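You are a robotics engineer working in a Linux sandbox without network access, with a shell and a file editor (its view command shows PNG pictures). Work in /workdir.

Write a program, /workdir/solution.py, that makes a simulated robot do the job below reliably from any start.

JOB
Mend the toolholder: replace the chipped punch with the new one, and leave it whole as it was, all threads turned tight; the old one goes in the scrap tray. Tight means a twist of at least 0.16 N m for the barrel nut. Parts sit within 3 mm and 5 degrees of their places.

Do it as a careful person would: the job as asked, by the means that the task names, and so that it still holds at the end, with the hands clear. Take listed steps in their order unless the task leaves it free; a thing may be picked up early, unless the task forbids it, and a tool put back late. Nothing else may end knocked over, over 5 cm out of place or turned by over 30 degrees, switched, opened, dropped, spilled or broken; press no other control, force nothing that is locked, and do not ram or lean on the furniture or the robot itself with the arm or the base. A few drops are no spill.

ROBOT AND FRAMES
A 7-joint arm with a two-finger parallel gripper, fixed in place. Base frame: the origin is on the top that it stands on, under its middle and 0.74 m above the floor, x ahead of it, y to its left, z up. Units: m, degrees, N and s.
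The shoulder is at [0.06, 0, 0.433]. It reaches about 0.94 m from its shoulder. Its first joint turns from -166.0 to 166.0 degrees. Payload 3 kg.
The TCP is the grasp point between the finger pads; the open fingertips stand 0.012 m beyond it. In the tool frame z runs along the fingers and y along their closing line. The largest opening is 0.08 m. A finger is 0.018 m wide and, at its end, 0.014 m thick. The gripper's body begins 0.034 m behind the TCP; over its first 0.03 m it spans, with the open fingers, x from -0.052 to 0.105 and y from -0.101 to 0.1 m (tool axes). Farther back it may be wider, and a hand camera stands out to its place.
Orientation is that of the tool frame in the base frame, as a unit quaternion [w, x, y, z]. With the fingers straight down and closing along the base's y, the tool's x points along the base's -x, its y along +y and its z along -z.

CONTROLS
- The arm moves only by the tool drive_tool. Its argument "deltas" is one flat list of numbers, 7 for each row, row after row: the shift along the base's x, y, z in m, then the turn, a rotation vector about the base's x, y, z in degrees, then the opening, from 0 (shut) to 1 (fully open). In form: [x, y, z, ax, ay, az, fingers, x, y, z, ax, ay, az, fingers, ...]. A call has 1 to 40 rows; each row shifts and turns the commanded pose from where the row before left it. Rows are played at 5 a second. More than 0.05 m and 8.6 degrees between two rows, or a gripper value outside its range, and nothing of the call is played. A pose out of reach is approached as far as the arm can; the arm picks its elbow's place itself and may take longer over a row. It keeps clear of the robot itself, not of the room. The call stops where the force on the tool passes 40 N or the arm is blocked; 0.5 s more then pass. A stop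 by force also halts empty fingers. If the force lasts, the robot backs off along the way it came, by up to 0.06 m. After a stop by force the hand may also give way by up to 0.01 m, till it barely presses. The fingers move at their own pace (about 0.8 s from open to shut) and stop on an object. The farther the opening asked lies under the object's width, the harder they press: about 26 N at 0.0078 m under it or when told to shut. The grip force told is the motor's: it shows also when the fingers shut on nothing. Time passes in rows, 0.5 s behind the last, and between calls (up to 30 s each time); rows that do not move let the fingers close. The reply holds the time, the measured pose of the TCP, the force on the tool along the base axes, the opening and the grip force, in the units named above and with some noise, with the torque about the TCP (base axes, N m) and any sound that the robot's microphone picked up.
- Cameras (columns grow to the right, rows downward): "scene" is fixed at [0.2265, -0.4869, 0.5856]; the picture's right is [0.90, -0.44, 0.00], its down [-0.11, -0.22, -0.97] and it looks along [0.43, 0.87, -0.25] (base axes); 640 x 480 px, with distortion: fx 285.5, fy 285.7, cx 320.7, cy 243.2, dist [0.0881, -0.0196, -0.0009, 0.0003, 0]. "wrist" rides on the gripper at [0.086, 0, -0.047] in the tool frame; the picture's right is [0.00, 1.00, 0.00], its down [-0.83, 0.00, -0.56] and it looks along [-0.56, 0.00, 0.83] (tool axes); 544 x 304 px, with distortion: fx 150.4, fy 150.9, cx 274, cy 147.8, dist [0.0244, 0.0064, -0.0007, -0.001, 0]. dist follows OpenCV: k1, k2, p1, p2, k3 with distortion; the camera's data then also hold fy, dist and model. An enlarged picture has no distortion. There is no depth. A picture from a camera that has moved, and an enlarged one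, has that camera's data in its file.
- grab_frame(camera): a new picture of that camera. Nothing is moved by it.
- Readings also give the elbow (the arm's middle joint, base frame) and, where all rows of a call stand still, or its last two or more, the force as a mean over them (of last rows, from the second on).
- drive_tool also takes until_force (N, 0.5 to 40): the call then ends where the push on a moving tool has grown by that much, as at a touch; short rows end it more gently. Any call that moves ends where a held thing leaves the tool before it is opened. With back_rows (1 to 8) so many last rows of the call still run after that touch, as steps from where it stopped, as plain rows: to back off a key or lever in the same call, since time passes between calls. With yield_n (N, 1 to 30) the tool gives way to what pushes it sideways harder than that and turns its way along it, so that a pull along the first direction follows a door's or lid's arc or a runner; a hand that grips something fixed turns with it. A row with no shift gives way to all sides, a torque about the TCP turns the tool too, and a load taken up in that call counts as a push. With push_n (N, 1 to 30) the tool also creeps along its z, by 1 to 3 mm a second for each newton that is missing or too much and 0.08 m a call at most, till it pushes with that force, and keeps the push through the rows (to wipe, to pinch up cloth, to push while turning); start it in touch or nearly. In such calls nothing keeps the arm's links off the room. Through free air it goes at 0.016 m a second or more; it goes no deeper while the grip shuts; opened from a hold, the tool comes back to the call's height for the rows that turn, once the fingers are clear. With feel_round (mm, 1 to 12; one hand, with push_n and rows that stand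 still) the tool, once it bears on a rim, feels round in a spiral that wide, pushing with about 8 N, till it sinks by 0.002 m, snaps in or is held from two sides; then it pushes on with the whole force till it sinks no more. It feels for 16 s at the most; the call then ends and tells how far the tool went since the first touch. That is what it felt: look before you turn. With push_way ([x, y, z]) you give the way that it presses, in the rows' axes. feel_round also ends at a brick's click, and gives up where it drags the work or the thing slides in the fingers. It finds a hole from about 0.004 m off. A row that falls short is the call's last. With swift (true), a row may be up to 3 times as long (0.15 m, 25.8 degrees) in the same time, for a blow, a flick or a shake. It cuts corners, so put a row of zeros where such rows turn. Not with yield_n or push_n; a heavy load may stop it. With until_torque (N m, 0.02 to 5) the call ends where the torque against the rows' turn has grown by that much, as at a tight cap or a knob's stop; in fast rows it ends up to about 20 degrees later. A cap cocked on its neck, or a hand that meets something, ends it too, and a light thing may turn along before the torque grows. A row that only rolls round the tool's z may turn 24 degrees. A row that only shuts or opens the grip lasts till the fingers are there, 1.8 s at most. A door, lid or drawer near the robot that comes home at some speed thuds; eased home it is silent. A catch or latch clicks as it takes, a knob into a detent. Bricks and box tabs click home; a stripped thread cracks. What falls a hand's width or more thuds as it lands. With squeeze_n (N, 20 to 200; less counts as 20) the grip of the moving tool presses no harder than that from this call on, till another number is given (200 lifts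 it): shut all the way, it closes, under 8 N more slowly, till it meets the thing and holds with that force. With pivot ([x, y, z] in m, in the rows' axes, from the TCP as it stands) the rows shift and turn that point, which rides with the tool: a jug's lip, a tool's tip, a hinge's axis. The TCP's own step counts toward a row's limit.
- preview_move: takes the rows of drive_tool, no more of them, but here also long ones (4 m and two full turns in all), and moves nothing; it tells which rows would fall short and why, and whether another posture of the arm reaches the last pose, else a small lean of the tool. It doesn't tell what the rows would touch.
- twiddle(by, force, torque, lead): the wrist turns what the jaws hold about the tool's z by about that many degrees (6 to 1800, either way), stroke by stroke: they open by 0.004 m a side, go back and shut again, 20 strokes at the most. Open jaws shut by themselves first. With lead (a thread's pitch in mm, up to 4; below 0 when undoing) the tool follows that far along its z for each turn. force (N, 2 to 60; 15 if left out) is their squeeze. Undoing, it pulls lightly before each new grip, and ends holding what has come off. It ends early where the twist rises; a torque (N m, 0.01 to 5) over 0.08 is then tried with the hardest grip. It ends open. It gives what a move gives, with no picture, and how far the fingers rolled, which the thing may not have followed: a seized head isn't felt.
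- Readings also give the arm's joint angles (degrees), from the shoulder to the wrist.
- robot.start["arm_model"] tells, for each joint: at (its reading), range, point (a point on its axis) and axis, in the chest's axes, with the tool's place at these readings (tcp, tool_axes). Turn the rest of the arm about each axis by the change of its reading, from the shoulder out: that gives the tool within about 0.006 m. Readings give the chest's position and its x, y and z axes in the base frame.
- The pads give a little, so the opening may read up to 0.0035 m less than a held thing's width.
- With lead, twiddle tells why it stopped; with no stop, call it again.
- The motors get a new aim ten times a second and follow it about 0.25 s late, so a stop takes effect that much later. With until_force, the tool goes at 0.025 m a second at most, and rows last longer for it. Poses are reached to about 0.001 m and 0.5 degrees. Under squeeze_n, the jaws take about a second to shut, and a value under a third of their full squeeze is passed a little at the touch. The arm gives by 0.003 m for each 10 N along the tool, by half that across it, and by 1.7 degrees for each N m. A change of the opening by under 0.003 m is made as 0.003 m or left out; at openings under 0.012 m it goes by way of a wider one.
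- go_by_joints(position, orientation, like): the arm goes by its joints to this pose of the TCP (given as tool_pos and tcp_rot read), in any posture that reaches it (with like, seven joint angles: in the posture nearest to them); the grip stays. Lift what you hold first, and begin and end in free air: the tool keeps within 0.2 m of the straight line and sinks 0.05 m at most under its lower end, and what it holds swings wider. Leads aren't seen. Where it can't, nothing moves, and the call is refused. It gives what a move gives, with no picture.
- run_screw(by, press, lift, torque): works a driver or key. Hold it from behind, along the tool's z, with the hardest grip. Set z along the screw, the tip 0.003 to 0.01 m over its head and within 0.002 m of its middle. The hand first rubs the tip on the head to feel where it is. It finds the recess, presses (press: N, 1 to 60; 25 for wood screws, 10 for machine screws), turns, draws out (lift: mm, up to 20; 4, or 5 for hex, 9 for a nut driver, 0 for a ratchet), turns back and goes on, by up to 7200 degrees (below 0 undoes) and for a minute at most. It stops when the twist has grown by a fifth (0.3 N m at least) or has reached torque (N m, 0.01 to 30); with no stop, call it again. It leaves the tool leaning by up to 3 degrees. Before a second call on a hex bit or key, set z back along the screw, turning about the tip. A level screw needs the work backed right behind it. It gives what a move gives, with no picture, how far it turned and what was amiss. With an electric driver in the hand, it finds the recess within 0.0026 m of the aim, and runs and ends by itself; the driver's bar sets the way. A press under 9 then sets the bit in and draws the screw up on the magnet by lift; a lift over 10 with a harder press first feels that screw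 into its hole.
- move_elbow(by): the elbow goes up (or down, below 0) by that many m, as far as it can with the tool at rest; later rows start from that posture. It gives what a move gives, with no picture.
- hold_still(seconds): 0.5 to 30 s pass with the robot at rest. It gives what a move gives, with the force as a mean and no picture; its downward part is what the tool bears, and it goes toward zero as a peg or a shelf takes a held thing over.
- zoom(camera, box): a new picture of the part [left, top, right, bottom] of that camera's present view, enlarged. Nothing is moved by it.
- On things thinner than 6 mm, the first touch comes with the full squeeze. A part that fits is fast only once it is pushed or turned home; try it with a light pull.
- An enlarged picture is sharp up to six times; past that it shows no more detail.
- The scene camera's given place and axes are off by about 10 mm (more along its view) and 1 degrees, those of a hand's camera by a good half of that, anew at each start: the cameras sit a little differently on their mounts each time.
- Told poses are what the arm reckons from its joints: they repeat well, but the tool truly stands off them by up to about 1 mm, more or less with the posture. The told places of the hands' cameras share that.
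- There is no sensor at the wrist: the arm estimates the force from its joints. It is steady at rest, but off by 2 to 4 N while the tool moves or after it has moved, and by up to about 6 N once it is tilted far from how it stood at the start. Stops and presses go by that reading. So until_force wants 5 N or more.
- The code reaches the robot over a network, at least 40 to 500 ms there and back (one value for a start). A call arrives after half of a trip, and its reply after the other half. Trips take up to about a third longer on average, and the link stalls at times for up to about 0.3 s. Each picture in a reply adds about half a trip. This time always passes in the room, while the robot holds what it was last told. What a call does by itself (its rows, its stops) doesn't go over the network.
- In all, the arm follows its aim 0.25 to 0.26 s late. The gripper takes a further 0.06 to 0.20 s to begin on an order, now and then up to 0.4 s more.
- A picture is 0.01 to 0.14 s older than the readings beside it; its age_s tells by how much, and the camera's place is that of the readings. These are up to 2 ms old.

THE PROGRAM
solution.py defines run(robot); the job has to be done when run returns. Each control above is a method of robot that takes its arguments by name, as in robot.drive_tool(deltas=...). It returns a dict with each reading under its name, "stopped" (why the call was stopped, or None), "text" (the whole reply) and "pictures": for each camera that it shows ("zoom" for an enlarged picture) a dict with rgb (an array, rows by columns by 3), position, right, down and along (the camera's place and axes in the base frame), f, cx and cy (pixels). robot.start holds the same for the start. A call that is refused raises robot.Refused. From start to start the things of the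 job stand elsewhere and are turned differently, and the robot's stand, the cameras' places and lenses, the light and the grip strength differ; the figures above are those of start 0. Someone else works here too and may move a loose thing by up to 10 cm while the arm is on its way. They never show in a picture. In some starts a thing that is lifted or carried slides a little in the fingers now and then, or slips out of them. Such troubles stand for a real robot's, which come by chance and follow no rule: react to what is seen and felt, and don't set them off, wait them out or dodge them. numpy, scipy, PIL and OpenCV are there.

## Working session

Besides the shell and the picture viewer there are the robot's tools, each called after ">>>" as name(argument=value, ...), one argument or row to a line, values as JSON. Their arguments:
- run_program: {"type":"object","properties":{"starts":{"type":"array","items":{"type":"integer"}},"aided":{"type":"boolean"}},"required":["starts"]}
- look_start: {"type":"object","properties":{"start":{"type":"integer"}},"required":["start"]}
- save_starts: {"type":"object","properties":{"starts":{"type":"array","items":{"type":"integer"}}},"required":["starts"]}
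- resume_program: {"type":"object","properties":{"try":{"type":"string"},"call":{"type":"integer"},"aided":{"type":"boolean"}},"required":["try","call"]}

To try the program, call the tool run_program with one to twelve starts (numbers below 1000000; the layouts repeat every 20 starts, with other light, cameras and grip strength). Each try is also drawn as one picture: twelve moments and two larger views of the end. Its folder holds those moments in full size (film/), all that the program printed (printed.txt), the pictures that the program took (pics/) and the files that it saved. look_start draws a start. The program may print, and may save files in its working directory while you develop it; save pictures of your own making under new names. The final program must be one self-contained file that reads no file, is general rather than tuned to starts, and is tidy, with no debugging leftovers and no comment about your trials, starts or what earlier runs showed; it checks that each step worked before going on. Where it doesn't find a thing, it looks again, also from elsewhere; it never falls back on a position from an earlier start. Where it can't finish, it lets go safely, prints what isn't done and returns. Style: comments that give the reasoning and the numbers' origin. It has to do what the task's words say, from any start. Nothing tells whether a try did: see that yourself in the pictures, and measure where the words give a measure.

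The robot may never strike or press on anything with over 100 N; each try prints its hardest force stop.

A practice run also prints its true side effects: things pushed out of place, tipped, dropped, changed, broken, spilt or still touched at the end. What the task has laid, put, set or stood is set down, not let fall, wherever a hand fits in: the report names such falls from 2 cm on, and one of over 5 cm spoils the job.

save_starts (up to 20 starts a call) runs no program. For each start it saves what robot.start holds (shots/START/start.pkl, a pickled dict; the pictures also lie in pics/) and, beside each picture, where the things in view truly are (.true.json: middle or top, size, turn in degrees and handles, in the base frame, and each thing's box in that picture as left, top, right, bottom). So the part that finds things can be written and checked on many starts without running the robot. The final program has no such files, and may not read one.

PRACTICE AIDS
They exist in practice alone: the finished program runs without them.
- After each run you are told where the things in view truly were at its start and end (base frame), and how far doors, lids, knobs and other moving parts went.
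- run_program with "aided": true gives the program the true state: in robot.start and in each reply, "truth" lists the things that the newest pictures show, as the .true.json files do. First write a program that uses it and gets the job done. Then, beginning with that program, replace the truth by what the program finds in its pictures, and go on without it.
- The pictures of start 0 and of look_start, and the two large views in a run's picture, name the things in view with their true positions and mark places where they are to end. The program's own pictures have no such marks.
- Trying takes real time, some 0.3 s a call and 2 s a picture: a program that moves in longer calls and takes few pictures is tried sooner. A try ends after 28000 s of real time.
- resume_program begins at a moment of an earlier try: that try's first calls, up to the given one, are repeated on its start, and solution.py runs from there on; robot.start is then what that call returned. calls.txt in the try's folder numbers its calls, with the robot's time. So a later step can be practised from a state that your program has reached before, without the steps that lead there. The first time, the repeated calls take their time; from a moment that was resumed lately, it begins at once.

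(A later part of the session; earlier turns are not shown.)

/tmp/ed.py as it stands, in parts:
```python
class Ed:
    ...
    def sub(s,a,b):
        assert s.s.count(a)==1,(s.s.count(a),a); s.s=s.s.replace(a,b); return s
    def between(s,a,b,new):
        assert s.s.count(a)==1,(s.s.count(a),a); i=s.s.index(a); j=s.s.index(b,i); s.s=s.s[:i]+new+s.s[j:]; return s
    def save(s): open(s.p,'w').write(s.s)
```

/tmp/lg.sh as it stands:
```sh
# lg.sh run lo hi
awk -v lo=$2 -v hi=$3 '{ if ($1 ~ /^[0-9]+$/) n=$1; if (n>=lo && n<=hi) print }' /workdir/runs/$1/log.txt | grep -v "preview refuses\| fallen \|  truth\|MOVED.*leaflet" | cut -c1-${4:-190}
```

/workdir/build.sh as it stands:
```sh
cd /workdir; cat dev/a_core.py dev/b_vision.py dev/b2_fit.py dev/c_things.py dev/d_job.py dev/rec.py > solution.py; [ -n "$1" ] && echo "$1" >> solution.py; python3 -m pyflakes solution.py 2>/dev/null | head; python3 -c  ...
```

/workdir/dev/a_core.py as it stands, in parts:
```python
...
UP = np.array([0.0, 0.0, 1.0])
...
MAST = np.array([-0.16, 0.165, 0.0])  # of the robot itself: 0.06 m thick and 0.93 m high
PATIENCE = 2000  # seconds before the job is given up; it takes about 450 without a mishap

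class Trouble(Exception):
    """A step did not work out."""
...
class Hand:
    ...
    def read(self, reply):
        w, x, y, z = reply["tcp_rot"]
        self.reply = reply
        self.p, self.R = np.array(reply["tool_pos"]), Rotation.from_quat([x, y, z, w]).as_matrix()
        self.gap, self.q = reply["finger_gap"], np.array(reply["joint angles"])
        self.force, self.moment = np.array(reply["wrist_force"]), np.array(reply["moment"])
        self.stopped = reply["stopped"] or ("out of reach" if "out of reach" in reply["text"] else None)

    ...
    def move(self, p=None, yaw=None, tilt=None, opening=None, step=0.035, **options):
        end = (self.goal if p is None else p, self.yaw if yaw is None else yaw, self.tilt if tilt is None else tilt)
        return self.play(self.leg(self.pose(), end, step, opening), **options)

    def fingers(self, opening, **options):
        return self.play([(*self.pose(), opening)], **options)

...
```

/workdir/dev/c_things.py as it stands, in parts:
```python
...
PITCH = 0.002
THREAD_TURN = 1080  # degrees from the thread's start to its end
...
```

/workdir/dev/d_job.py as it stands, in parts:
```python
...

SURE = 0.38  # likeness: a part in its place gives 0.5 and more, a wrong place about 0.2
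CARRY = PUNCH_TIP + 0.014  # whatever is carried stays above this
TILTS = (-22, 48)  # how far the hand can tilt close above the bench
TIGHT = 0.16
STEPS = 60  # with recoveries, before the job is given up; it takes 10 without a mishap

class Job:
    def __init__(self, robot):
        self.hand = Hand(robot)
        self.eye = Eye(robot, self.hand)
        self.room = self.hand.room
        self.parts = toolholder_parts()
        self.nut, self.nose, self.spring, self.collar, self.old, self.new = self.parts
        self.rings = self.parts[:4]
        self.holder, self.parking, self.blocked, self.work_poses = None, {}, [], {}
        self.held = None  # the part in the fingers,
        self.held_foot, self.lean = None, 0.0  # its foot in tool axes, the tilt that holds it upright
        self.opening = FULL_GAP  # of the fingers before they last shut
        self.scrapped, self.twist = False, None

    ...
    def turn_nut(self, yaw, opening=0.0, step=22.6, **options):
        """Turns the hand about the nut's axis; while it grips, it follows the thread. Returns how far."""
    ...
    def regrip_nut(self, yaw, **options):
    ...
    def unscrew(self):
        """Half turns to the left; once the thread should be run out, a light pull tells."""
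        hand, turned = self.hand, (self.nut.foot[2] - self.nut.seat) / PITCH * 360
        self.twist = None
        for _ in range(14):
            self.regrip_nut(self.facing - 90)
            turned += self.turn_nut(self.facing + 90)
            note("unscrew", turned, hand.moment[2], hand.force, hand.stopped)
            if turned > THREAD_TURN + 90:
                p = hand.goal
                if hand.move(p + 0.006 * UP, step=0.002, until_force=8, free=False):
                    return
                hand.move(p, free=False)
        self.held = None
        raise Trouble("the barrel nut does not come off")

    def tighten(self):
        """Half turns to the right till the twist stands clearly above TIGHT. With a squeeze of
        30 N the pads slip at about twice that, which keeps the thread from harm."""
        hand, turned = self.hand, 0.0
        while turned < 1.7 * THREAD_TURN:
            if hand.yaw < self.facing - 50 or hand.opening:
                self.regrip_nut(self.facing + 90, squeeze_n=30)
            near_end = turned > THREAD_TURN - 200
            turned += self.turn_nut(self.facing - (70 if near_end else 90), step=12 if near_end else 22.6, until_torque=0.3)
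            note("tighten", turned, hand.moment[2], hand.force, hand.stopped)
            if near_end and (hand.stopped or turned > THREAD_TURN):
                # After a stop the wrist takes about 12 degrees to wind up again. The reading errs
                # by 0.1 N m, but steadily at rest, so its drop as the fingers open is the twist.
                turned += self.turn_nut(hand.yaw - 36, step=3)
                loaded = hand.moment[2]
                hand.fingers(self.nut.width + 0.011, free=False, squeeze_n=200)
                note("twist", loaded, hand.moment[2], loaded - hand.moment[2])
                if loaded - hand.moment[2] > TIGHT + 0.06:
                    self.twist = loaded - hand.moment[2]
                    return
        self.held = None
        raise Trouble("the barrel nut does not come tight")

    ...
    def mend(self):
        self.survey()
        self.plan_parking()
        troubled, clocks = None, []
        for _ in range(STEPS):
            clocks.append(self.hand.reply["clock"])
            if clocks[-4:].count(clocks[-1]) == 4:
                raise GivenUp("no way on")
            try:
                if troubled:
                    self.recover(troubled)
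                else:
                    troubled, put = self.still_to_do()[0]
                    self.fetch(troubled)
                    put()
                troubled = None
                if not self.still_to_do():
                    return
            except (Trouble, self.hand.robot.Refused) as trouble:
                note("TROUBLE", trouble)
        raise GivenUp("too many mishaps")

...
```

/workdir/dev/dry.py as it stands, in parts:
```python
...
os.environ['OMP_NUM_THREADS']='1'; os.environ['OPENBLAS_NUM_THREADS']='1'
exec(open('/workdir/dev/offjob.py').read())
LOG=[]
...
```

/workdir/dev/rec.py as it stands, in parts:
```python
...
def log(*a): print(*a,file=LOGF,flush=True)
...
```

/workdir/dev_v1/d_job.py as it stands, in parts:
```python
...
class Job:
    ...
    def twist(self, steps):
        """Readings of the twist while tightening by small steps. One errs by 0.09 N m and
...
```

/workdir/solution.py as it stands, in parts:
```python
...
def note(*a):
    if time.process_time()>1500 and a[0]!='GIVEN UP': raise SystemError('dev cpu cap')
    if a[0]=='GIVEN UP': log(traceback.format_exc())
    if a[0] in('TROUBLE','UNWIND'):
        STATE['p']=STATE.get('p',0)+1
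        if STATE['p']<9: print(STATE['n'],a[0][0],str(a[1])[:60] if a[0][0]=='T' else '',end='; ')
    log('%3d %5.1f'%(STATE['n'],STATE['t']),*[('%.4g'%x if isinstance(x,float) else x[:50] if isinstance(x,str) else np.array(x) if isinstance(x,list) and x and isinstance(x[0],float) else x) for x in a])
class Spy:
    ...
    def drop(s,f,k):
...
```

```bash
cd /workdir && python3 - <<'E'
exec(open('/tmp/ed.py').read())
e=Ed('d_job.py')
e.between('''        """Half turns to the left; once''','''        self.held = None
        raise Trouble("the barrel nut does not come off")''','''        """Half turns to the left; once the thread should be run out, a light pull tells. A nut
        that only sits on the thread's start is lifted off without turning."""
        hand, turned = self.hand, (self.nut.foot[2] - self.nut.seat) / PITCH * 360
        self.twist = None
        for stroke in range(15):
            if turned > THREAD_TURN + (90 if stroke else -270):
                p = hand.goal
                if hand.move(p + 0.006 * UP, step=0.002, until_force=8, free=False):
                    return
                hand.move(p, free=False)
            self.regrip_nut(self.facing - 90)
            turned += self.turn_nut(self.facing + 90)
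            note("unscrew", turned, hand.moment[2], hand.force, hand.stopped)
''')
e.between('''        """Half turns to the right till''','''        self.held = None
        raise Trouble("the barrel nut does not come tight")''','''        """Half turns to the right till the twist stands clearly above TIGHT twice running. With a
        squeeze of 30 N the pads slip at about 0.4 N m, which keeps the thread from harm."""
        hand, turned, twists = self.hand, 0.0, [0.0]
        while turned < 2 * THREAD_TURN:
            if hand.yaw < self.facing - 50 or hand.opening:
                self.regrip_nut(self.facing + 90, squeeze_n=30)
            near_end = turned > THREAD_TURN - 200
            turned += self.turn_nut(self.facing - (70 if near_end else 90), step=12 if near_end else 22.6, until_torque=0.3)
            note("tighten", turned, hand.moment[2], hand.force, hand.stopped)
            if near_end and (hand.stopped or turned > THREAD_TURN):
                # After a stop the wrist takes about 12 degrees to wind up again. The torque reading
                # has an offset, so its drop as the fingers open is taken for the twist.
                turned += self.turn_nut(hand.yaw - 36, step=3)
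                loaded = hand.moment[2]
                hand.fingers(self.nut.width + 0.011, free=False, squeeze_n=200)
                twists.append(loaded - hand.moment[2])
                note("twist", loaded, hand.moment[2], loaded - hand.moment[2])
                if min(twists[-2:]) > TIGHT + 0.04:
                    self.twist = float(np.mean(twists[-2:]))
                    return
''')
e.sub('SURE = 0.38  # likeness: a part in its place gives 0.5 and more, a wrong place about 0.2','SURE = 0.38  # least likeness for a part to count as seen: twice what clutter and grain give')
e.sub('STEPS = 60  # with recoveries, before the job is given up; it takes 10 without a mishap','STEPS = 60  # before the job is given up: its own 10, and 50 for recovering from mishaps')
e.sub('TIGHT = 0.16\n','TIGHT = 0.16  # N m, as the job states it\n')
e.save()
e=Ed('a_core.py')
e.sub('PATIENCE = 2000  # seconds before the job is given up; it takes about 450 without a mishap','PATIENCE = 2000  # seconds before the job is given up: four times what its moves need')
e.save()
E
cat > final.py <<'E'
# dev tool: builds the final solution.py from dev/, without the logging
import ast, re, subprocess
src=''.join(open('/workdir/dev/'+f).read() for f in ('a_core.py','b_vision.py','b2_fit.py','c_things.py','d_job.py'))
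lines=src.split('\n'); tree=ast.parse(src); drop=set(); edits=[]
for n in ast.walk(tree):
    if isinstance(n,ast.Expr) and isinstance(n.value,ast.Call) and getattr(n.value.func,'id','')=='note':
        assert n.lineno==n.end_lineno; drop.add(n.lineno-1)
    if isinstance(n,ast.Call) and getattr(n.func,'id','')=='keep':
        a=n.args[1]; assert n.lineno==n.end_lineno; edits.append((n.lineno-1,n.col_offset,n.end_col_offset,a.col_offset,a.end_col_offset))
for l,a,b,c,d in edits: lines[l]=lines[l][:a]+lines[l][c:d]+lines[l][b:]
out='\n'.join(x for k,x in enumerate(lines) if k not in drop)
old='''            except (Trouble, self.hand.robot.Refused) as trouble:
'''
assert old in out
out=out.replace(old,old+'''                print("Setback: %s." % trouble)
''')
ast.parse(out); open('/workdir/solution.py','w').write(out)
print(len(out.split('\n')),'lines; longest',max(map(len,out.split('\n'))),'; leftovers',re.findall(r'\b(?:note|keep|open|pickle)\(',out))
E
python3 final.py; python3 -m pyflakes solution.py 2>&1 | head; awk 'length>135' solution.py | wc -l; sh build.sh
```

```text
1725 lines; longest 145 ; leftovers []
python3.13: No module named pyflakes
7
```

>>> run_program(
  starts=[331,332,333,335,336,337,338,339,340,341,343,349],
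  aided=true,
)

```text
start 331: the program ran to its end; ended at 475 s after 299 calls; force stops 0; side effects: none; picture: runs/040_start331/film.png
truly, at the start (base frame, m): new punch middle [0.259, 0.642, 0.05], turned 42.0 degrees; stripper nose middle [0.184, 0.516, 0.088], turned 45.0 degrees; barrel nut middle [0.184, 0.516, 0.06], turned 45.0 degrees; chipped punch middle [0.184, 0.516, 0.071], turned 45.0 degrees; unit scrap top [0.341, 0.504, 0.004], turned 31.0 degrees; leaflet middle [0.049, 0.676, 0.133], turned 41.0 degrees; scrap tray middle [0.341, 0.504, 0.014], turned 31.0 degrees; punch block middle [0.277, 0.658, 0.011], turned 42.0 degrees
truly, at the end (base frame, m): new punch middle [0.184, 0.516, 0.071], turned 92.0 degrees; stripper nose middle [0.184, 0.517, 0.087], turned 45.0 degrees; barrel nut middle [0.184, 0.516, 0.06], turned -125.0 degrees; chipped punch middle [0.341, 0.494, 0.011], turned 126.0 degrees; unit scrap top [0.341, 0.504, 0.004], turned 31.0 degrees; leaflet middle [0.049, 0.676, 0.133], turned 41.0 degrees; scrap tray middle [0.341, 0.504, 0.014], turned 31.0 degrees; punch block middle [0.277, 0.658, 0.011], turned 42.0 degrees
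0 U ; Done: punch replaced, barrel nut tightened with about 0.40 N m.

start 332: the program ran to its end; ended at 467 s after 296 calls; force stops 0; side effects: none; picture: runs/040_start332/film.png
truly, at the start (base frame, m): new punch middle [0.398, 0.629, 0.05], turned 68.0 degrees; stripper nose middle [0.219, 0.552, 0.088], turned 45.0 degrees; barrel nut middle [0.219, 0.552, 0.06], turned 45.0 degrees; chipped punch middle [0.219, 0.552, 0.071], turned 45.0 degrees; unit scrap top [0.136, 0.602, 0.004], turned -123.0 degrees; leaflet middle [0.053, 0.775, 0.133], turned 45.0 degrees; scrap tray middle [0.136, 0.602, 0.014], turned -123.0 degrees; punch plate middle [-0.127, 0.255, 0.011], turned 45.0 degrees; screw shank middle [-0.226, 0.29, 0.024], turned 45.0 degrees
truly, at the end (base frame, m): new punch middle [0.219, 0.551, 0.071], turned 67.0 degrees; stripper nose middle [0.219, 0.551, 0.087], turned 44.0 degrees; barrel nut middle [0.219, 0.552, 0.06], turned -173.0 degrees; chipped punch middle [0.142, 0.605, 0.011], turned -32.0 degrees; unit scrap top [0.136, 0.601, 0.004], turned -123.0 degrees; scrap tray middle [0.136, 0.601, 0.014], turned -123.0 degrees; leaflet middle [0.053, 0.775, 0.133], turned 45.0 degrees; punch block middle [0.406, 0.65, 0.011], turned 68.0 degrees
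0 U ; Done: punch replaced, barrel nut tightened with about 0.30 N m.

start 333: the program ran to its end; ended at 472 s after 285 calls; force stops 0; side effects: none; picture: runs/040_start333/film.png
truly, at the start (base frame, m): new punch middle [0.456, 0.725, 0.05], turned 58.0 degrees; stripper nose middle [0.254, 0.587, 0.088], turned 45.0 degrees; barrel nut middle [0.254, 0.587, 0.06], turned 45.0 degrees; unit scrap top [0.381, 0.56, 0.004], turned 98.0 degrees; screw shank middle [-0.191, 0.325, 0.024], turned 45.0 degrees; punch plate middle [-0.092, 0.29, 0.011], turned 45.0 degrees; leaflet middle [-0.434, 0.328, 0.133], turned 45.0 degrees; guide bush middle [-0.032, 0.23, 0.012], turned 45.0 degrees; guide bush middle [-0.078, 0.184, 0.012], turned 45.0 degrees
truly, at the end (base frame, m): new punch middle [0.255, 0.587, 0.071], turned 147.0 degrees; stripper nose middle [0.254, 0.587, 0.087], turned -55.0 degrees; barrel nut middle [0.254, 0.587, 0.06], turned -162.0 degrees; chipped punch middle [0.374, 0.557, 0.011], turned 11.0 degrees; unit scrap top [0.381, 0.56, 0.004], turned 98.0 degrees; scrap tray middle [0.381, 0.56, 0.014], turned 98.0 degrees; leaflet middle [0.106, 0.845, 0.133], turned 48.0 degrees; punch block middle [0.469, 0.745, 0.011], turned 58.0 degrees
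0 U ; Done: punch replaced, barrel nut tightened with about 0.41 N m.

start 335: the program ran to its end; ended at 538 s after 282 calls; force stops 0; side effects: none; picture: runs/040_start335/film.png
truly, at the start (base frame, m): new punch middle [0.272, 0.758, 0.05], turned 39.0 degrees; stripper nose middle [0.184, 0.587, 0.088], turned 45.0 degrees; barrel nut middle [0.184, 0.587, 0.06], turned 45.0 degrees; chipped punch middle [0.184, 0.587, 0.071], turned 45.0 degrees; unit scrap top [0.367, 0.662, 0.004], turned -113.0 degrees; scrap tray middle [0.367, 0.662, 0.014], turned -113.0 degrees; leaflet middle [0.006, 0.745, 0.133], turned 55.0 degrees
truly, at the end (base frame, m): new punch middle [0.184, 0.587, 0.071], turned 29.0 degrees; stripper nose middle [0.184, 0.587, 0.087], turned -46.0 degrees; barrel nut middle [0.184, 0.587, 0.06], turned -107.0 degrees; chipped punch middle [0.364, 0.661, 0.011], turned 151.0 degrees; unit scrap top [0.367, 0.662, 0.004], turned -113.0 degrees; leaflet middle [0.006, 0.745, 0.133], turned 55.0 degrees; scrap tray middle [0.367, 0.662, 0.014], turned -113.0 degrees; punch block middle [0.29, 0.773, 0.011], turned 38.0 degrees
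0 U ; Done: punch replaced, barrel nut tightened with about 0.35 N m.

start 336: the program ran to its end; ended at 463 s after 285 calls; force stops 1, the hardest at 40 N; side effects: none; picture: runs/040_start336/film.png
truly, at the start (base frame, m): new punch middle [0.196, 0.73, 0.05], turned 38.0 degrees; stripper nose middle [0.184, 0.587, 0.088], turned 45.0 degrees; barrel nut middle [0.184, 0.587, 0.06], turned 45.0 degrees; chipped punch middle [0.184, 0.587, 0.071], turned 45.0 degrees; unit scrap top [0.385, 0.651, 0.004], turned 78.0 degrees; punch plate middle [-0.163, 0.29, 0.011], turned 45.0 degrees; guide bush middle [-0.103, 0.23, 0.012], turned 45.0 degrees; guide bush middle [-0.149, 0.184, 0.012], turned 45.0 degrees; leaflet middle [-0.043, 0.727, 0.133], turned 43.0 degrees
truly, at the end (base frame, m): new punch middle [0.184, 0.587, 0.071], turned 58.0 degrees; stripper nose middle [0.184, 0.587, 0.087], turned 135.0 degrees; barrel nut middle [0.184, 0.587, 0.06], turned 144.0 degrees; chipped punch middle [0.386, 0.651, 0.011], turned 170.0 degrees; unit scrap top [0.385, 0.651, 0.004], turned 78.0 degrees; punch block middle [0.215, 0.744, 0.011], turned 38.0 degrees; leaflet middle [-0.043, 0.727, 0.133], turned 43.0 degrees; scrap tray middle [0.385, 0.651, 0.014], turned 78.0 degrees
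0 U ; Done: punch replaced, barrel nut tightened with about 0.41 N m.

start 337: the program ran to its end; ended at 473 s after 292 calls; force stops 1, the hardest at 40 N; side effects: none; picture: runs/040_start337/film.png
truly, at the start (base frame, m): new punch middle [0.319, 0.792, 0.05], turned 62.0 degrees; stripper nose middle [0.219, 0.622, 0.088], turned 45.0 degrees; barrel nut middle [0.219, 0.622, 0.06], turned 45.0 degrees; unit scrap top [0.384, 0.632, 0.004], turned 14.0 degrees; screw shank middle [-0.226, 0.361, 0.024], turned 45.0 degrees; punch plate middle [-0.127, 0.325, 0.011], turned 45.0 degrees; guide bush middle [-0.067, 0.265, 0.012], turned 45.0 degrees; guide bush middle [-0.113, 0.219, 0.012], turned 45.0 degrees; leaflet middle [-0.469, 0.363, 0.133], turned 45.0 degrees
truly, at the end (base frame, m): new punch middle [0.219, 0.622, 0.071], turned -178.0 degrees; stripper nose middle [0.219, 0.622, 0.087], turned 55.0 degrees; barrel nut middle [0.219, 0.622, 0.06], turned 116.0 degrees; chipped punch middle [0.404, 0.612, 0.011], turned 102.0 degrees; unit scrap top [0.384, 0.632, 0.004], turned 14.0 degrees; leaflet middle [0.038, 0.79, 0.133], turned 53.0 degrees; scrap tray middle [0.384, 0.632, 0.014], turned 14.0 degrees; punch block middle [0.33, 0.814, 0.011], turned 62.0 degrees
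0 U ; Done: punch replaced, barrel nut tightened with about 0.41 N m.

start 338: the program ran to its end; ended at 447 s after 285 calls; force stops 0; side effects: none; picture: runs/040_start338/film.png
truly, at the start (base frame, m): new punch middle [0.276, 0.752, 0.05], turned 61.0 degrees; barrel nut middle [0.184, 0.587, 0.06], turned 45.0 degrees; unit scrap top [0.276, 0.565, 0.004], turned 43.0 degrees; screw shank middle [-0.262, 0.325, 0.024], turned 45.0 degrees; punch plate middle [-0.163, 0.29, 0.011], turned 45.0 degrees; guide bush middle [-0.103, 0.23, 0.012], turned 45.0 degrees; guide bush middle [-0.149, 0.184, 0.012], turned 45.0 degrees; leaflet middle [-0.505, 0.328, 0.133], turned 45.0 degrees; die shoe middle [-0.29, 0.113, 0.013], turned 45.0 degrees; leaflet middle [-0.051, 0.728, 0.133], turned 43.0 degrees
truly, at the end (base frame, m): new punch middle [0.184, 0.587, 0.071], turned 72.0 degrees; stripper nose middle [0.184, 0.587, 0.087], turned -65.0 degrees; barrel nut middle [0.184, 0.587, 0.06], turned -126.0 degrees; chipped punch middle [0.275, 0.565, 0.011], turned -57.0 degrees; unit scrap top [0.276, 0.565, 0.004], turned 43.0 degrees; scrap tray middle [0.276, 0.565, 0.014], turned 43.0 degrees; leaflet middle [-0.051, 0.728, 0.133], turned 43.0 degrees; punch block middle [0.288, 0.773, 0.011], turned 61.0 degrees
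0 U ; Done: punch replaced, barrel nut tightened with about 0.47 N m.

start 339: the program ran to its end; ended at 685 s after 358 calls; force stops 0; side effects: none; picture: runs/040_start339/film.png
truly, at the start (base frame, m): new punch middle [0.285, 0.754, 0.05], turned 41.0 degrees; stripper nose middle [0.184, 0.587, 0.088], turned 45.0 degrees; barrel nut middle [0.184, 0.587, 0.06], turned 45.0 degrees; chipped punch middle [0.184, 0.587, 0.071], turned 45.0 degrees; unit scrap top [0.342, 0.614, 0.004], turned 57.0 degrees; scrap tray middle [0.342, 0.614, 0.014], turned 57.0 degrees
truly, at the end (base frame, m): new punch middle [0.184, 0.587, 0.071], turned 40.0 degrees; stripper nose middle [0.184, 0.587, 0.087], turned -32.0 degrees; barrel nut middle [0.184, 0.587, 0.06], turned -126.0 degrees; chipped punch middle [0.34, 0.609, 0.011], turned -50.0 degrees; unit scrap top [0.342, 0.614, 0.004], turned 57.0 degrees; leaflet middle [0.098, 0.81, 0.133], turned 37.0 degrees; scrap tray middle [0.342, 0.614, 0.014], turned 57.0 degrees; punch block middle [0.303, 0.77, 0.011], turned 40.0 degrees
0 U ; 107 T a part slipped out of the fingers; 261 T a part slipped out of the fingers; Done: punch replaced, barrel nut tightened with about 0.45 N m.

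start 340: the program ran to its end; ended at 481 s after 284 calls; force stops 0; side effects: none; picture: runs/040_start340/film.png
truly, at the start (base frame, m): new punch middle [0.196, 0.582, 0.05], turned 56.0 degrees; stripper nose middle [0.148, 0.481, 0.088], turned 45.0 degrees; barrel nut middle [0.148, 0.481, 0.06], turned 45.0 degrees; chipped punch middle [0.148, 0.481, 0.071], turned 45.0 degrees; unit scrap top [0.294, 0.514, 0.004], turned 35.0 degrees; leaflet middle [0.035, 0.758, 0.133], turned 45.0 degrees; punch block middle [0.21, 0.602, 0.011], turned 56.0 degrees; scrap tray middle [0.294, 0.514, 0.014], turned 35.0 degrees
truly, at the end (base frame, m): new punch middle [0.148, 0.481, 0.071], turned 85.0 degrees; stripper nose middle [0.149, 0.481, 0.087], turned 44.0 degrees; barrel nut middle [0.148, 0.481, 0.06], turned -100.0 degrees; chipped punch middle [0.292, 0.508, 0.011], turned 141.0 degrees; unit scrap top [0.294, 0.514, 0.004], turned 35.0 degrees; punch block middle [0.21, 0.602, 0.011], turned 56.0 degrees; scrap tray middle [0.294, 0.514, 0.014], turned 35.0 degrees; leaflet middle [0.035, 0.758, 0.133], turned 45.0 degrees
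0 U ; Done: punch replaced, barrel nut tightened with about 0.32 N m.

start 341: the program ran to its end; ended at 591 s after 383 calls; force stops 0; side effects: none; picture: runs/040_start341/film.png
truly, at the start (base frame, m): new punch middle [0.303, 0.801, 0.05], turned 35.0 degrees; stripper nose middle [0.219, 0.622, 0.088], turned 45.0 degrees; barrel nut middle [0.219, 0.622, 0.06], turned 45.0 degrees; chipped punch middle [0.219, 0.622, 0.071], turned 45.0 degrees; unit scrap top [0.382, 0.66, 0.004], turned 109.0 degrees; guide bush middle [-0.067, 0.265, 0.012], turned 45.0 degrees; punch plate middle [-0.127, 0.325, 0.011], turned 45.0 degrees
truly, at the end (base frame, m): new punch middle [0.219, 0.622, 0.071], turned 97.0 degrees; stripper nose middle [0.219, 0.623, 0.087], turned -45.0 degrees; barrel nut middle [0.219, 0.622, 0.06], turned -115.0 degrees; chipped punch middle [0.384, 0.659, 0.011], turned 34.0 degrees; unit scrap top [0.382, 0.66, 0.004], turned 109.0 degrees; scrap tray middle [0.382, 0.66, 0.014], turned 109.0 degrees; leaflet middle [0.111, 0.875, 0.133], turned 56.0 degrees; punch block middle [0.323, 0.815, 0.011], turned 35.0 degrees
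0 U ; 228 T the new punch does not go on; Done: punch replaced, barrel nut tightened with about 0.33 N m.

start 343: the program ran to its end; ended at 482 s after 287 calls; force stops 1, the hardest at 40 N; side effects: none; picture: runs/040_start343/film.png
truly, at the start (base frame, m): new punch middle [0.265, 0.743, 0.05], turned 64.0 degrees; stripper nose middle [0.184, 0.587, 0.088], turned 45.0 degrees; barrel nut middle [0.184, 0.587, 0.06], turned 45.0 degrees; chipped punch middle [0.184, 0.587, 0.071], turned 45.0 degrees; unit scrap top [0.401, 0.597, 0.004], turned 83.0 degrees; scrap tray middle [0.401, 0.597, 0.014], turned 83.0 degrees
truly, at the end (base frame, m): new punch middle [0.184, 0.587, 0.071], turned 95.0 degrees; stripper nose middle [0.184, 0.587, 0.087], turned -35.0 degrees; barrel nut middle [0.184, 0.587, 0.06], turned -127.0 degrees; chipped punch middle [0.396, 0.597, 0.011], turned 173.0 degrees; unit scrap top [0.401, 0.597, 0.004], turned 83.0 degrees; leaflet middle [-0.057, 0.656, 0.133], turned 50.0 degrees; punch block middle [0.276, 0.765, 0.011], turned 64.0 degrees; scrap tray middle [0.401, 0.597, 0.014], turned 83.0 degrees
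0 U ; Done: punch replaced, barrel nut tightened with about 0.39 N m.

start 349: the program ran to its end; ended at 1305 s after 830 calls; force stops 0; side effects: unit collar on the floor; picture: runs/040_start349/film.png
truly, at the start (base frame, m): new punch middle [0.305, 0.7, 0.05], turned 40.0 degrees; stripper nose middle [0.219, 0.622, 0.088], turned 45.0 degrees; barrel nut middle [0.219, 0.622, 0.06], turned 45.0 degrees
truly, at the end (base frame, m): new punch middle [0.305, 0.7, 0.05], turned 40.0 degrees; punch collar middle [0.715, -0.238, -0.725], turned -52.0 degrees; stripper spring middle [0.219, 0.523, 0.012], turned 45.0 degrees; stripper nose middle [0.117, 0.613, 0.011], turned -135.0 degrees; barrel nut middle [0.061, 0.663, 0.029], turned -163.0 degrees; chipped punch middle [0.219, 0.623, 0.071], turned 44.0 degrees; punch plate middle [-0.127, 0.325, 0.011], turned 45.0 degrees; leaflet middle [0.012, 0.855, 0.133], turned 45.0 degrees; guide bush middle [-0.067, 0.265, 0.012], turned 45.0 degrees; screw shank middle [-0.226, 0.361, 0.024], turned 45.0 degrees; scrap tray middle [0.195, 0.794, 0.014], turned -135.0 degrees; guide bush middle [-0.113, 0.219, 0.012], turned 45.0 degrees; punch block middle [0.323, 0.716, 0.011], turned 40.0 degrees
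0 U ; 124 T a part slipped out of the fingers; 188 U ; 277 U ; 423 U ; 575 U ; 634 U ; 675 T the punch collar is not where it was; Not done (too many mishaps). Left to do: park the punch collar, scrap the chipped punch, fit the new punch, fit the punch collar, fit the stripper spring, fit the stripper nose, fit the barrel nut.
```

```bash
cd /workdir; for s in 336 337 343; do grep -B2 -A2 "STOP" runs/040_start$s/log.txt | cut -c1-200; echo; done; sh /tmp/lg.sh 040_start349 112 140 170 | grep -v candid; grep "truth punch collar" runs/040_start349/log.txt | head -5; grep SOUND runs/040_start349/log.txt
```

```text
          truth barrel nut [0.185, 0.587, 0.15] tilt 0 yaw 144.0
241 392.0 held barrel nut foot [ 0.1163  0.1882 51.0438] lean -0.1843 change [ 0.016   0.0318  0.0776 -0.1128] like 0.82 gap 0.0417
      STOP 244 stopped in row 7: the force on the tool passed its limit at 40 N (the readings are from after the stop); the commanded pose is now the measured one 0.0417 [0.1834, 0.5869, 0.0881]
244 400.8 touch barrel nut [-0.2269  0.2109  0.0561] stopped in row 7: the force on the tool passed its [ 0.2  1.9 -2.2]
245 402.4 tighten 96.56 0.08 [ 0.3  2.  -4.4] None

          truth barrel nut [0.219, 0.622, 0.15] tilt 0 yaw 116.0
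248 400.4 held barrel nut foot [-0.5205 -0.0411 50.9021] lean -0.07821 change [-0.0319  0.0265  0.0549 -0.0464] like 0.77 gap 0.0418
      STOP 251 stopped in row 7: the force on the tool passed its limit at 40 N (the readings are from after the stop); the commanded pose is now the measured one 0.0418 [0.219, 0.6225, 0.0878]
251 409.1 touch barrel nut [ 0.0286  0.3681 -0.1013] stopped in row 7: the force on the tool passed its [-0.5  0.  -2.5]
252 410.4 tighten 68.91 0.03 [ 3.   0.5 -2.1] None

          truth stripper nose [0.084, 0.586, 0.011] tilt 0 yaw -35.0
216 366.8 sight stripper nose [ 0.0847  0.5866 -0.0003] moved [ 0.1022 -0.1926 -0.2668] like 0.83
      STOP 219 stopped in row 1: the force on the tool passed its limit at 40 N (the readings are from after the stop); the commanded pose is now the measured one 0.0194 [0.0843, 0.5867, 0.0187]
219 371.2 gripped stripper nose 0.0194 31.9 [-0.3969  0.061   0.2   ] stopped in row 1: the force on the tool passed its
          truth stripper nose [0.085, 0.586, 0.04] tilt 1 yaw -35.0

112 190.3 touch stripper spring [-0.0971  0.0545 -0.052 ] stopped in row 7: the force on the tool changed by [ 0.2  0.5 -0.8]
115 192.7 sight stripper spring [ 0.2188  0.5226 -0.    ] moved [-0.2731 -0.1103 -0.0277] like 0.89
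115 192.7 plan grip punch collar (0.0245036994014761, -59.99999999999997, 45, 0.046, 0.016) 1
120 202.8 gripped punch collar 0.0294 33 [ 0.7782  0.1528 -0.3492] None
122 205.7 held punch collar foot [-11.7803  -0.1019  11.5946] lean 45.17 change [-0.6499  0.6478  0.0984  0.1662] like 0.72 gap 0.029
122 205.7 plan punch collar (0.010906745292277469, 210.0, 45.166195688373634)
      STOP 124 stopped in row 24: the held thing left the tool; the commanded pose is now the measured one 0.0 [0.1857, 0.5823, 0.1477]
124 212.6 TROUBLE a part slipped out of the fingers
134 225.7 searching punch collar [0.1857, 0.5823, 0.0]
140 238.7 examined punch collar [0.2492 0.6087 0.0159] [-0.6358  0.6685  0.3859] 0.2633
          truth punch collar [0.22, 0.623, 0.133] tilt 0 yaw 45.0
          truth punch collar [0.715, -0.238, -0.725] tilt 90 yaw -52.0
          truth punch collar [0.715, -0.238, -0.725] tilt 90 yaw -52.0
          truth punch collar [0.715, -0.238, -0.725] tilt 90 yaw -52.0
          truth punch collar [0.715, -0.238, -0.725] tilt 90 yaw -52.0
```

```bash
cd /workdir && awk '{ if ($1 ~ /^[0-9]+$/) n=$1; if (n>=155 && n<=192) print }' runs/040_start341/log.txt | grep -v "preview refuses" | cut -c1-170; grep "holder \[" runs/040_start341/log.txt;  awk '{ if ($1 ~ /^[0-9]+$/) n=$1; if (n>=228 && n<=275) print }' runs/040_start341/log.txt | grep "new punch" | cut -c1-170
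```

```text
156 260.3 gripped new punch 0.0116 38.4 [-0.1892  0.2722  0.3   ] None
          truth new punch [0.303, 0.801, 0.079] tilt 0 yaw 35.0
158 261.8 held new punch foot [25.7635 -0.1432 51.4969] lean -28 change [-0.8374  0.1274  1.8778  0.0038] like 0.59 gap 0.0116
158 261.8 plan new punch (0.023600000000000003, 210.0, -27.99620789156547)
          truth new punch [0.222, 0.624, 0.09] tilt 0 yaw 175.0
162 271.1 held new punch foot [26.1501 -0.1383 52.3334] lean -27.99 change [0.3866 0.0049 0.8364 0.008 ] like 0.54 gap 0.0116
164 274.6 touch new punch [0.1573 0.1657 5.9153] stopped in row 6: the force on the tool changed by [ 1.5 -1.5  1.8]
165 275.7 touch new punch [0.2    0.2    5.9153] stopped in row 1: the force on the tool changed by [ 2.1 -1.6  1.8]
166 276.8 touch new punch [0.     0.     5.9153] stopped in row 1: the force on the tool changed by [ 2.1 -1.7  1.7]
167 277.7 plan new punch (0.02498272192935115, 210.00000000000003, -27.988205085221452)
          truth new punch [0.221, 0.623, 0.091] tilt 0 yaw 175.0
171 281.9 held new punch foot [26.1897 -0.1743 51.9913] lean -27.96 change [ 0.0395 -0.036  -0.3421  0.0312] like 0.54 gap 0.0116
174 286.6 touch new punch [-0.4675  0.4254  4.7982] stopped in row 5: the force on the tool changed by [ 1.1 -1.3  0.4]
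176 288.9 touch new punch [-0.2    -0.2     4.4982] stopped in row 5: the force on the tool changed by [ 1.2 -1.4  0.3]
178 291.1 touch new punch [-0.1    -0.1     4.1982] stopped in row 4: the force on the tool changed by [ 1.2 -1.  -0.2]
179 292.0 plan new punch (0.024997506498479573, 210.0, -27.956984603084567)
          truth new punch [0.224, 0.625, 0.091] tilt 0 yaw 175.0
183 296.2 held new punch foot [26.2582 -0.1521 52.6798] lean -27.97 change [ 0.0685  0.0222  0.6885 -0.0108] like 0.53 gap 0.0116
186 300.9 touch new punch [0.1099 0.9463 5.4582] stopped in row 4: the force on the tool changed by [ 1.9 -1.1  0.5]
187 302.0 touch new punch [-0.5    -0.5     5.5582] stopped in row 1: the force on the tool changed by [ 0.3 -1.4  0.5]
189 304.1 touch new punch [0.3    0.2    5.5582] stopped in row 4: the force on the tool changed by [ 0.9 -1.3  0.5]
190 305.1 plan new punch (0.024978983106730714, 210.00000000000003, -27.967769727193495)
          truth new punch [0.222, 0.621, 0.091] tilt 0 yaw 175.0
 35  45.3 holder [ 0.2192  0.6225 45.0345] [ 0.0004  0.0031  0.0003 -0.0033  0.0019  0.0015] [0.8246 0.7768 0.8262 0.8266]
228 351.0 TROUBLE the new punch does not go on
228 351.0 parking new punch [-0.0008  0.6125  0.    ] (0.012006307169408245, 60.000000000000014, 0) 1
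228 351.0 plan new punch (0.002272005152858027, 130.0, -27.914147488345346)
          truth new punch [0.001, 0.61, 0.075] tilt 0 yaw 95.0
232 362.7 held new punch foot [24.821  -0.1075 53.425 ] lean -27.92 change [-1.4213  0.0845  1.1785 -0.0016] like 0.62 gap 0.0116
235 369.3 touch new punch [ 0.5005 -0.2921 -2.5288] stopped in row 10: the force on the tool changed b [ 1.5 -2.3  1.6]
          truth new punch [0.003, 0.608, 0.04] tilt 0 yaw 95.0
238 371.9 sight new punch [ 0.0016  0.6095 -0.0003] moved [ 2.4277 -3.0113 -0.3033] like 0.77
250 381.5 plan grip new punch (0.016148318041967324, 109.99999999999999, 0, 0.028, 0.056) 1
          truth new punch [0.003, 0.608, 0.04] tilt 0 yaw 95.0
253 384.4 sight new punch [ 0.0024  0.6094 -0.0005] moved [ 0.7661 -0.1047 -0.4867] like 0.83
256 389.7 gripped new punch 0.0116 38.4 [ 0.8038 -0.4042 -0.6   ] None
          truth new punch [0.003, 0.609, 0.071] tilt 0 yaw 96.0
258 391.3 held new punch foot [-1.0877 -0.0545 55.794 ] lean -0.08442 change [-0.4385 -0.6717  0.3999 -0.0844] like 0.72 gap 0.0116
258 391.3 plan new punch (0.025, 110.00000000000001, -0.0844238562127977)
          truth new punch [0.219, 0.621, 0.09] tilt 0 yaw 96.0
262 397.8 held new punch foot [-1.095  -0.108  55.8662] lean -0.2034 change [-0.0073 -0.0535  0.0722 -0.1189] like 0.70 gap 0.0116
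265 403.5 touch new punch [-0.1433  0.632  -0.362 ] stopped in row 9: the force on the tool changed by [-0.6 -0.3  1.4]
          truth new punch [0.219, 0.622, 0.071] tilt 0 yaw 96.0
270 407.1 fitted new punch [-0.2028  0.4994 -1.2265] like 0.77
```

```bash
cd /workdir && cat > /tmp/hs.py <<'E'
import re,glob,numpy as np,collections
R=collections.defaultdict(list)
num=r'[-+]?\d+\.?\d*(?:e[-+]?\d+)?'
for f in sorted(glob.glob('/workdir/runs/0[34][7890]_*/log.txt')):
    if '/030_' in f: continue
    cum=None
    for l in open(f):
        m=re.match(r'\s*\d+\s+[\d.]+ (gripped|held|touch|sight) (\w+ \w+) (.*)',l)
        if not m: continue
        k,name,rest=m.groups(); v=[float(x) for x in re.findall(num,rest)]
        if k=='gripped': cum=np.zeros(3); st='held'; rec=None
        elif k=='held' and cum is not None and st=='held':
            if v[8]>.38: cum+=v[4:7]
            lean=v[3]
        elif k=='touch' and cum is not None and st=='held':
            t=np.radians(lean); down=np.array([-np.sin(t),0,np.cos(t)]); hor=np.array([np.cos(t),0,np.sin(t)])
            rec=[cum@down,v[2],cum@hor,np.nan,f.split('/')[3]]; R[name,int(round(lean/10)*10)].append(rec); st='touched'
        elif k=='sight' and cum is not None and st=='touched': rec[3]=np.hypot(*v[3:5]); st=None
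for k,v in sorted(R.items()):
    a=np.array([r[:4] for r in v]); ok=np.abs(a[:,1])<4
    if len(a)<2: print(k,v); continue
    print('%-24s n%3d  vis.down %5.2f+-%.2f  touch %5.2f+-%.2f  sum %5.2f+-%.2f  vis.hor %5.2f+-%.2f  missed %d  slides %s'%(k,len(a),np.median(a[:,0]),a[ok,0].std(),np.median(a[:,1]),a[ok,1].std(),np.median(a[:,0]+a[:,1]),(a[ok,0]+a[ok,1]).std(),np.median(a[:,2]),a[:,2].std(),(~ok).sum(),a[np.abs(a[:,0])>2.5][:,:3].round(1).tolist()))
print([ (np.round(r[:3],1).tolist(),r[4][:3]+r[4][-4:]) for k,v in R.items() if k[0]=='new punch' and k[1]!=0 for r in v])
E
python3 /tmp/hs.py
```

```text
('barrel nut', -140) [[np.float64(-0.6021869444863918), 0.0649, np.float64(-0.42868436394408344), np.float64(3.7521998574169793), '037_start302']]
('barrel nut', -130) [[np.float64(0.44018151390187193), 2.0248, np.float64(-1.1283739782621078), np.float64(1.3227192634871543), '037_start306']]
('barrel nut', 0)        n106  vis.down  0.08+-0.47  touch  0.06+-0.34  sum  0.25+-0.56  vis.hor -0.61+-0.41  missed 20  slides []
('barrel nut', 70)       n  2  vis.down  1.25+-2.06  touch -0.28+-0.38  sum  0.97+-1.69  vis.hor  0.18+-0.39  missed 0  slides [[3.3, -0.7, -0.2]]
('chipped punch', 60)    n 47  vis.down -0.47+-0.52  touch -0.91+-0.66  sum -1.15+-0.61  vis.hor -0.16+-0.70  missed 9  slides [[12.0, -5.4, -0.5], [7.5, -4.6, -0.2], [8.8, -4.1, 0.3], [18.0, -4.6, -0.4], [14.9, -5.0, -0.0], [5.1, -4.6, 3.5], [20.6, -5.1, -0.0]]
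('new punch', -40)       n  2  vis.down  0.57+-0.00  touch  3.68+-0.00  sum  4.25+-0.00  vis.hor  0.41+-0.63  missed 1  slides []
('new punch', -30)       n  5  vis.down  1.56+-nan  touch  6.26+-nan  sum  7.30+-nan  vis.hor -0.40+-1.01  missed 5  slides [[8.4, 6.3, 1.1]]
('new punch', -20)       n  4  vis.down  0.08+-0.56  touch  2.95+-0.07  sum  3.15+-0.50  vis.hor  0.04+-0.28  missed 2  slides []
('new punch', -10) [[np.float64(0.0), 12.3997, np.float64(0.0), nan, '038_start314']]
('new punch', 0)         n 37  vis.down  0.16+-0.31  touch  0.08+-0.23  sum  0.20+-0.27  vis.hor -0.43+-0.35  missed 13  slides []
('punch collar', 40)     n  5  vis.down  0.41+-0.71  touch -0.21+-0.21  sum  0.10+-0.87  vis.hor  0.44+-0.22  missed 0  slides []
('punch collar', 50)     n 87  vis.down  0.30+-0.99  touch -0.26+-0.40  sum  0.00+-0.97  vis.hor -0.07+-0.52  missed 1  slides [[3.6, -0.3, -0.2], [5.9, -0.6, 0.8], [4.2, -0.1, -0.1], [3.7, -0.3, -0.4], [3.6, -0.6, 0.1]]
('stripper nose', -20) [[np.float64(0.0), 5.1392, np.float64(0.0), nan, '037_start304']]
('stripper nose', 0)     n 94  vis.down  0.43+-0.51  touch -0.40+-0.41  sum -0.00+-0.63  vis.hor -0.85+-0.97  missed 1  slides [[4.2, 0.1, 6.9], [2.8, 6.2, -0.4]]
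('stripper spring', 20) [[np.float64(-1.0224730490912468), 0.1214, np.float64(-0.12904678950694098), np.float64(0.49151298050000675), '038_start316']]
('stripper spring', 40)  n  4  vis.down -0.11+-0.52  touch  0.11+-0.68  sum  0.00+-0.18  vis.hor  0.31+-0.77  missed 0  slides []
('stripper spring', 50)  n 89  vis.down -0.14+-0.54  touch  0.13+-0.37  sum  0.00+-0.54  vis.hor -0.14+-0.47  missed 0  slides [[2.6, 0.4, 0.8]]
[([0.3, 6.6, -1.1], '037t301'), ([1.6, 5.7, -0.4], '038t317'), ([8.4, 6.3, 1.1], '039t321'), ([-1.0, 6.3, 0.5], '040t337'), ([2.2, 5.9, -1.7], '040t341'), ([-0.4, 0.8, 1.0], '037t305'), ([1.6, 6.5, -0.2], '039t325'), ([0.3, -0.1, -0.3], '037t308'), ([-0.1, 6.6, 0.5], '038t313'), ([0.2, 5.9, 0.0], '039t328'), ([-0.8, 0.0, 0.1], '040t333'), ([0.0, 12.4, 0.0], '038t314')]
numpy/_core/_methods.py:222: RuntimeWarning: Degrees of freedom <= 0 for slice
  ret = _var(a, axis=axis, dtype=dtype, out=out, ddof=ddof,
numpy/_core/_methods.py:180: RuntimeWarning: invalid value encountered in divide
  arrmean = um.true_divide(arrmean, div, out=arrmean,
numpy/_core/_methods.py:214: RuntimeWarning: invalid value encountered in scalar divide
  ret = ret.dtype.type(ret / rcount)
```

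```bash
cd /workdir && python3 - <<'E'
import re,glob
num=r'[-+]?\d+\.?\d*(?:e[-+]?\d+)?'
for f in sorted(glob.glob('/workdir/runs/039_*/log.txt')+glob.glob('/workdir/runs/040_*/log.txt')):
    o=[]
    for l in open(f):
        if 'held chipped' in l:
            v=[float(x) for x in re.findall(num,l.split('punch')[1])]; o.append('(%.0f,%.0f|%.0f|%.2f)'%(v[4],v[6],v[7],v[8]))
        if 'touch chipped' in l: o.append('T%.1f'%float(re.findall(num,l.split('punch')[1])[2]))
        if 'truth chipped' in l and len(o)<4: o.append('z%s'%re.findall(num,l)[2])
        if 'touch barrel' in l: o.append('N%.1f'%float(re.findall(num,l.split('nut')[1])[2]))
    print(f[14:26],' '.join(o))
E
```

```text
039_start314 N-0.4 z0.1 (0,-0|0|0.64) z0.092 (0,-0|0|0.69) T-0.1 N-0.2
039_start320 N0.1 z0.101 (-8,5|0|0.50) z0.092 (0,-0|0|0.53) (0,-0|0|0.51) T-4.1 N0.3
039_start321 N-0.4 z0.102 (0,-0|-0|0.59) z0.092 (0,-0|0|0.68) T-0.9 N-0.1
039_start322 N0.2 z0.101 (2,-1|-0|0.59) z0.091 (-0,-0|0|0.65) T-0.0 N0.3
039_start323 N0.0 z0.101 (0,-0|0|0.77) z0.092 (0,-0|0|0.84) T-0.6 N0.1
039_start324 N-0.0 z0.1 (0,-1|-0|0.77) z0.092 (-0,0|0|0.70) T-1.7 N0.3
039_start325 N-0.1 z0.1 (0,-0|-0|0.73) z0.092 (0,0|-0|0.73) T-0.8 N0.1
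039_start326 N-0.1 z0.101 (-16,9|-0|0.76) z0.096 (-0,0|0|0.78) (-0,-0|0|0.83) T-4.6 N0.3
039_start327 N0.1 z0.1 (0,-0|-0|0.67) z0.092 (0,0|-0|0.73) T-4.8 N0.6
039_start328 N-0.4 z0.101 (-13,8|-0|0.64) z0.099 (-0,-0|0|0.81) T-5.0 N8.6 N-0.7
039_start329 N-0.3 z0.1 (0,0|-0|0.71) z0.089 (0,-0|0|0.60) T-0.6 N-0.1
039_start330 N-0.3 z0.101 (-0,-0|0|0.84) z0.091 (0,0|-0|0.83) T-1.3 N-0.5
040_start331 N-0.2 z0.101 (1,0|-0|0.72) z0.092 (0,-0|0|0.71) (0,0|-0|0.72) T-1.6 N-0.1
040_start332 N0.1 z0.1 (-3,5|-0|0.70) z0.097 (0,0|-0|0.77) T-4.6 N-0.0
040_start333 N-0.2 z0.101 (0,-0|0|0.64) z0.092 (0,-0|0|0.63) T-0.6 N-0.1
040_start335 N-0.1 z0.101 (-0,-1|0|0.61) z0.092 (0,-0|0|0.64) T-0.5 N0.2
040_start336 N-0.4 z0.1 (1,-1|0|0.69) z0.091 (-0,-0|0|0.78) T-0.4 N0.1
040_start337 N-0.3 z0.101 (0,-0|0|0.65) z0.092 (-18,11|-0|0.76) (0,0|-0|0.42) T-5.1 N-0.1
040_start338 N-0.0 z0.102 (0,-0|-0|0.63) z0.092 (0,-0|0|0.49) T-0.3 N0.1
040_start339 N0.3 z0.101 (1,0|0|0.78) z0.091 (0,-0|-0|0.63) T0.0 N0.3
040_start340 N0.1 z0.101 (0,-1|0|0.68) z0.091 (0,0|0|0.62) T-1.0 N-0.1
040_start341 N0.0 z0.101 (0,-1|-0|0.85) z0.092 (0,0|0|0.87) T-2.5 N0.1
040_start343 N-0.4 z0.102 (2,-0|-0|0.80) z0.091 (-0,-0|0|0.83) T0.4 N-0.1
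040_start349 N-0.4 z0.071 z0.071
```

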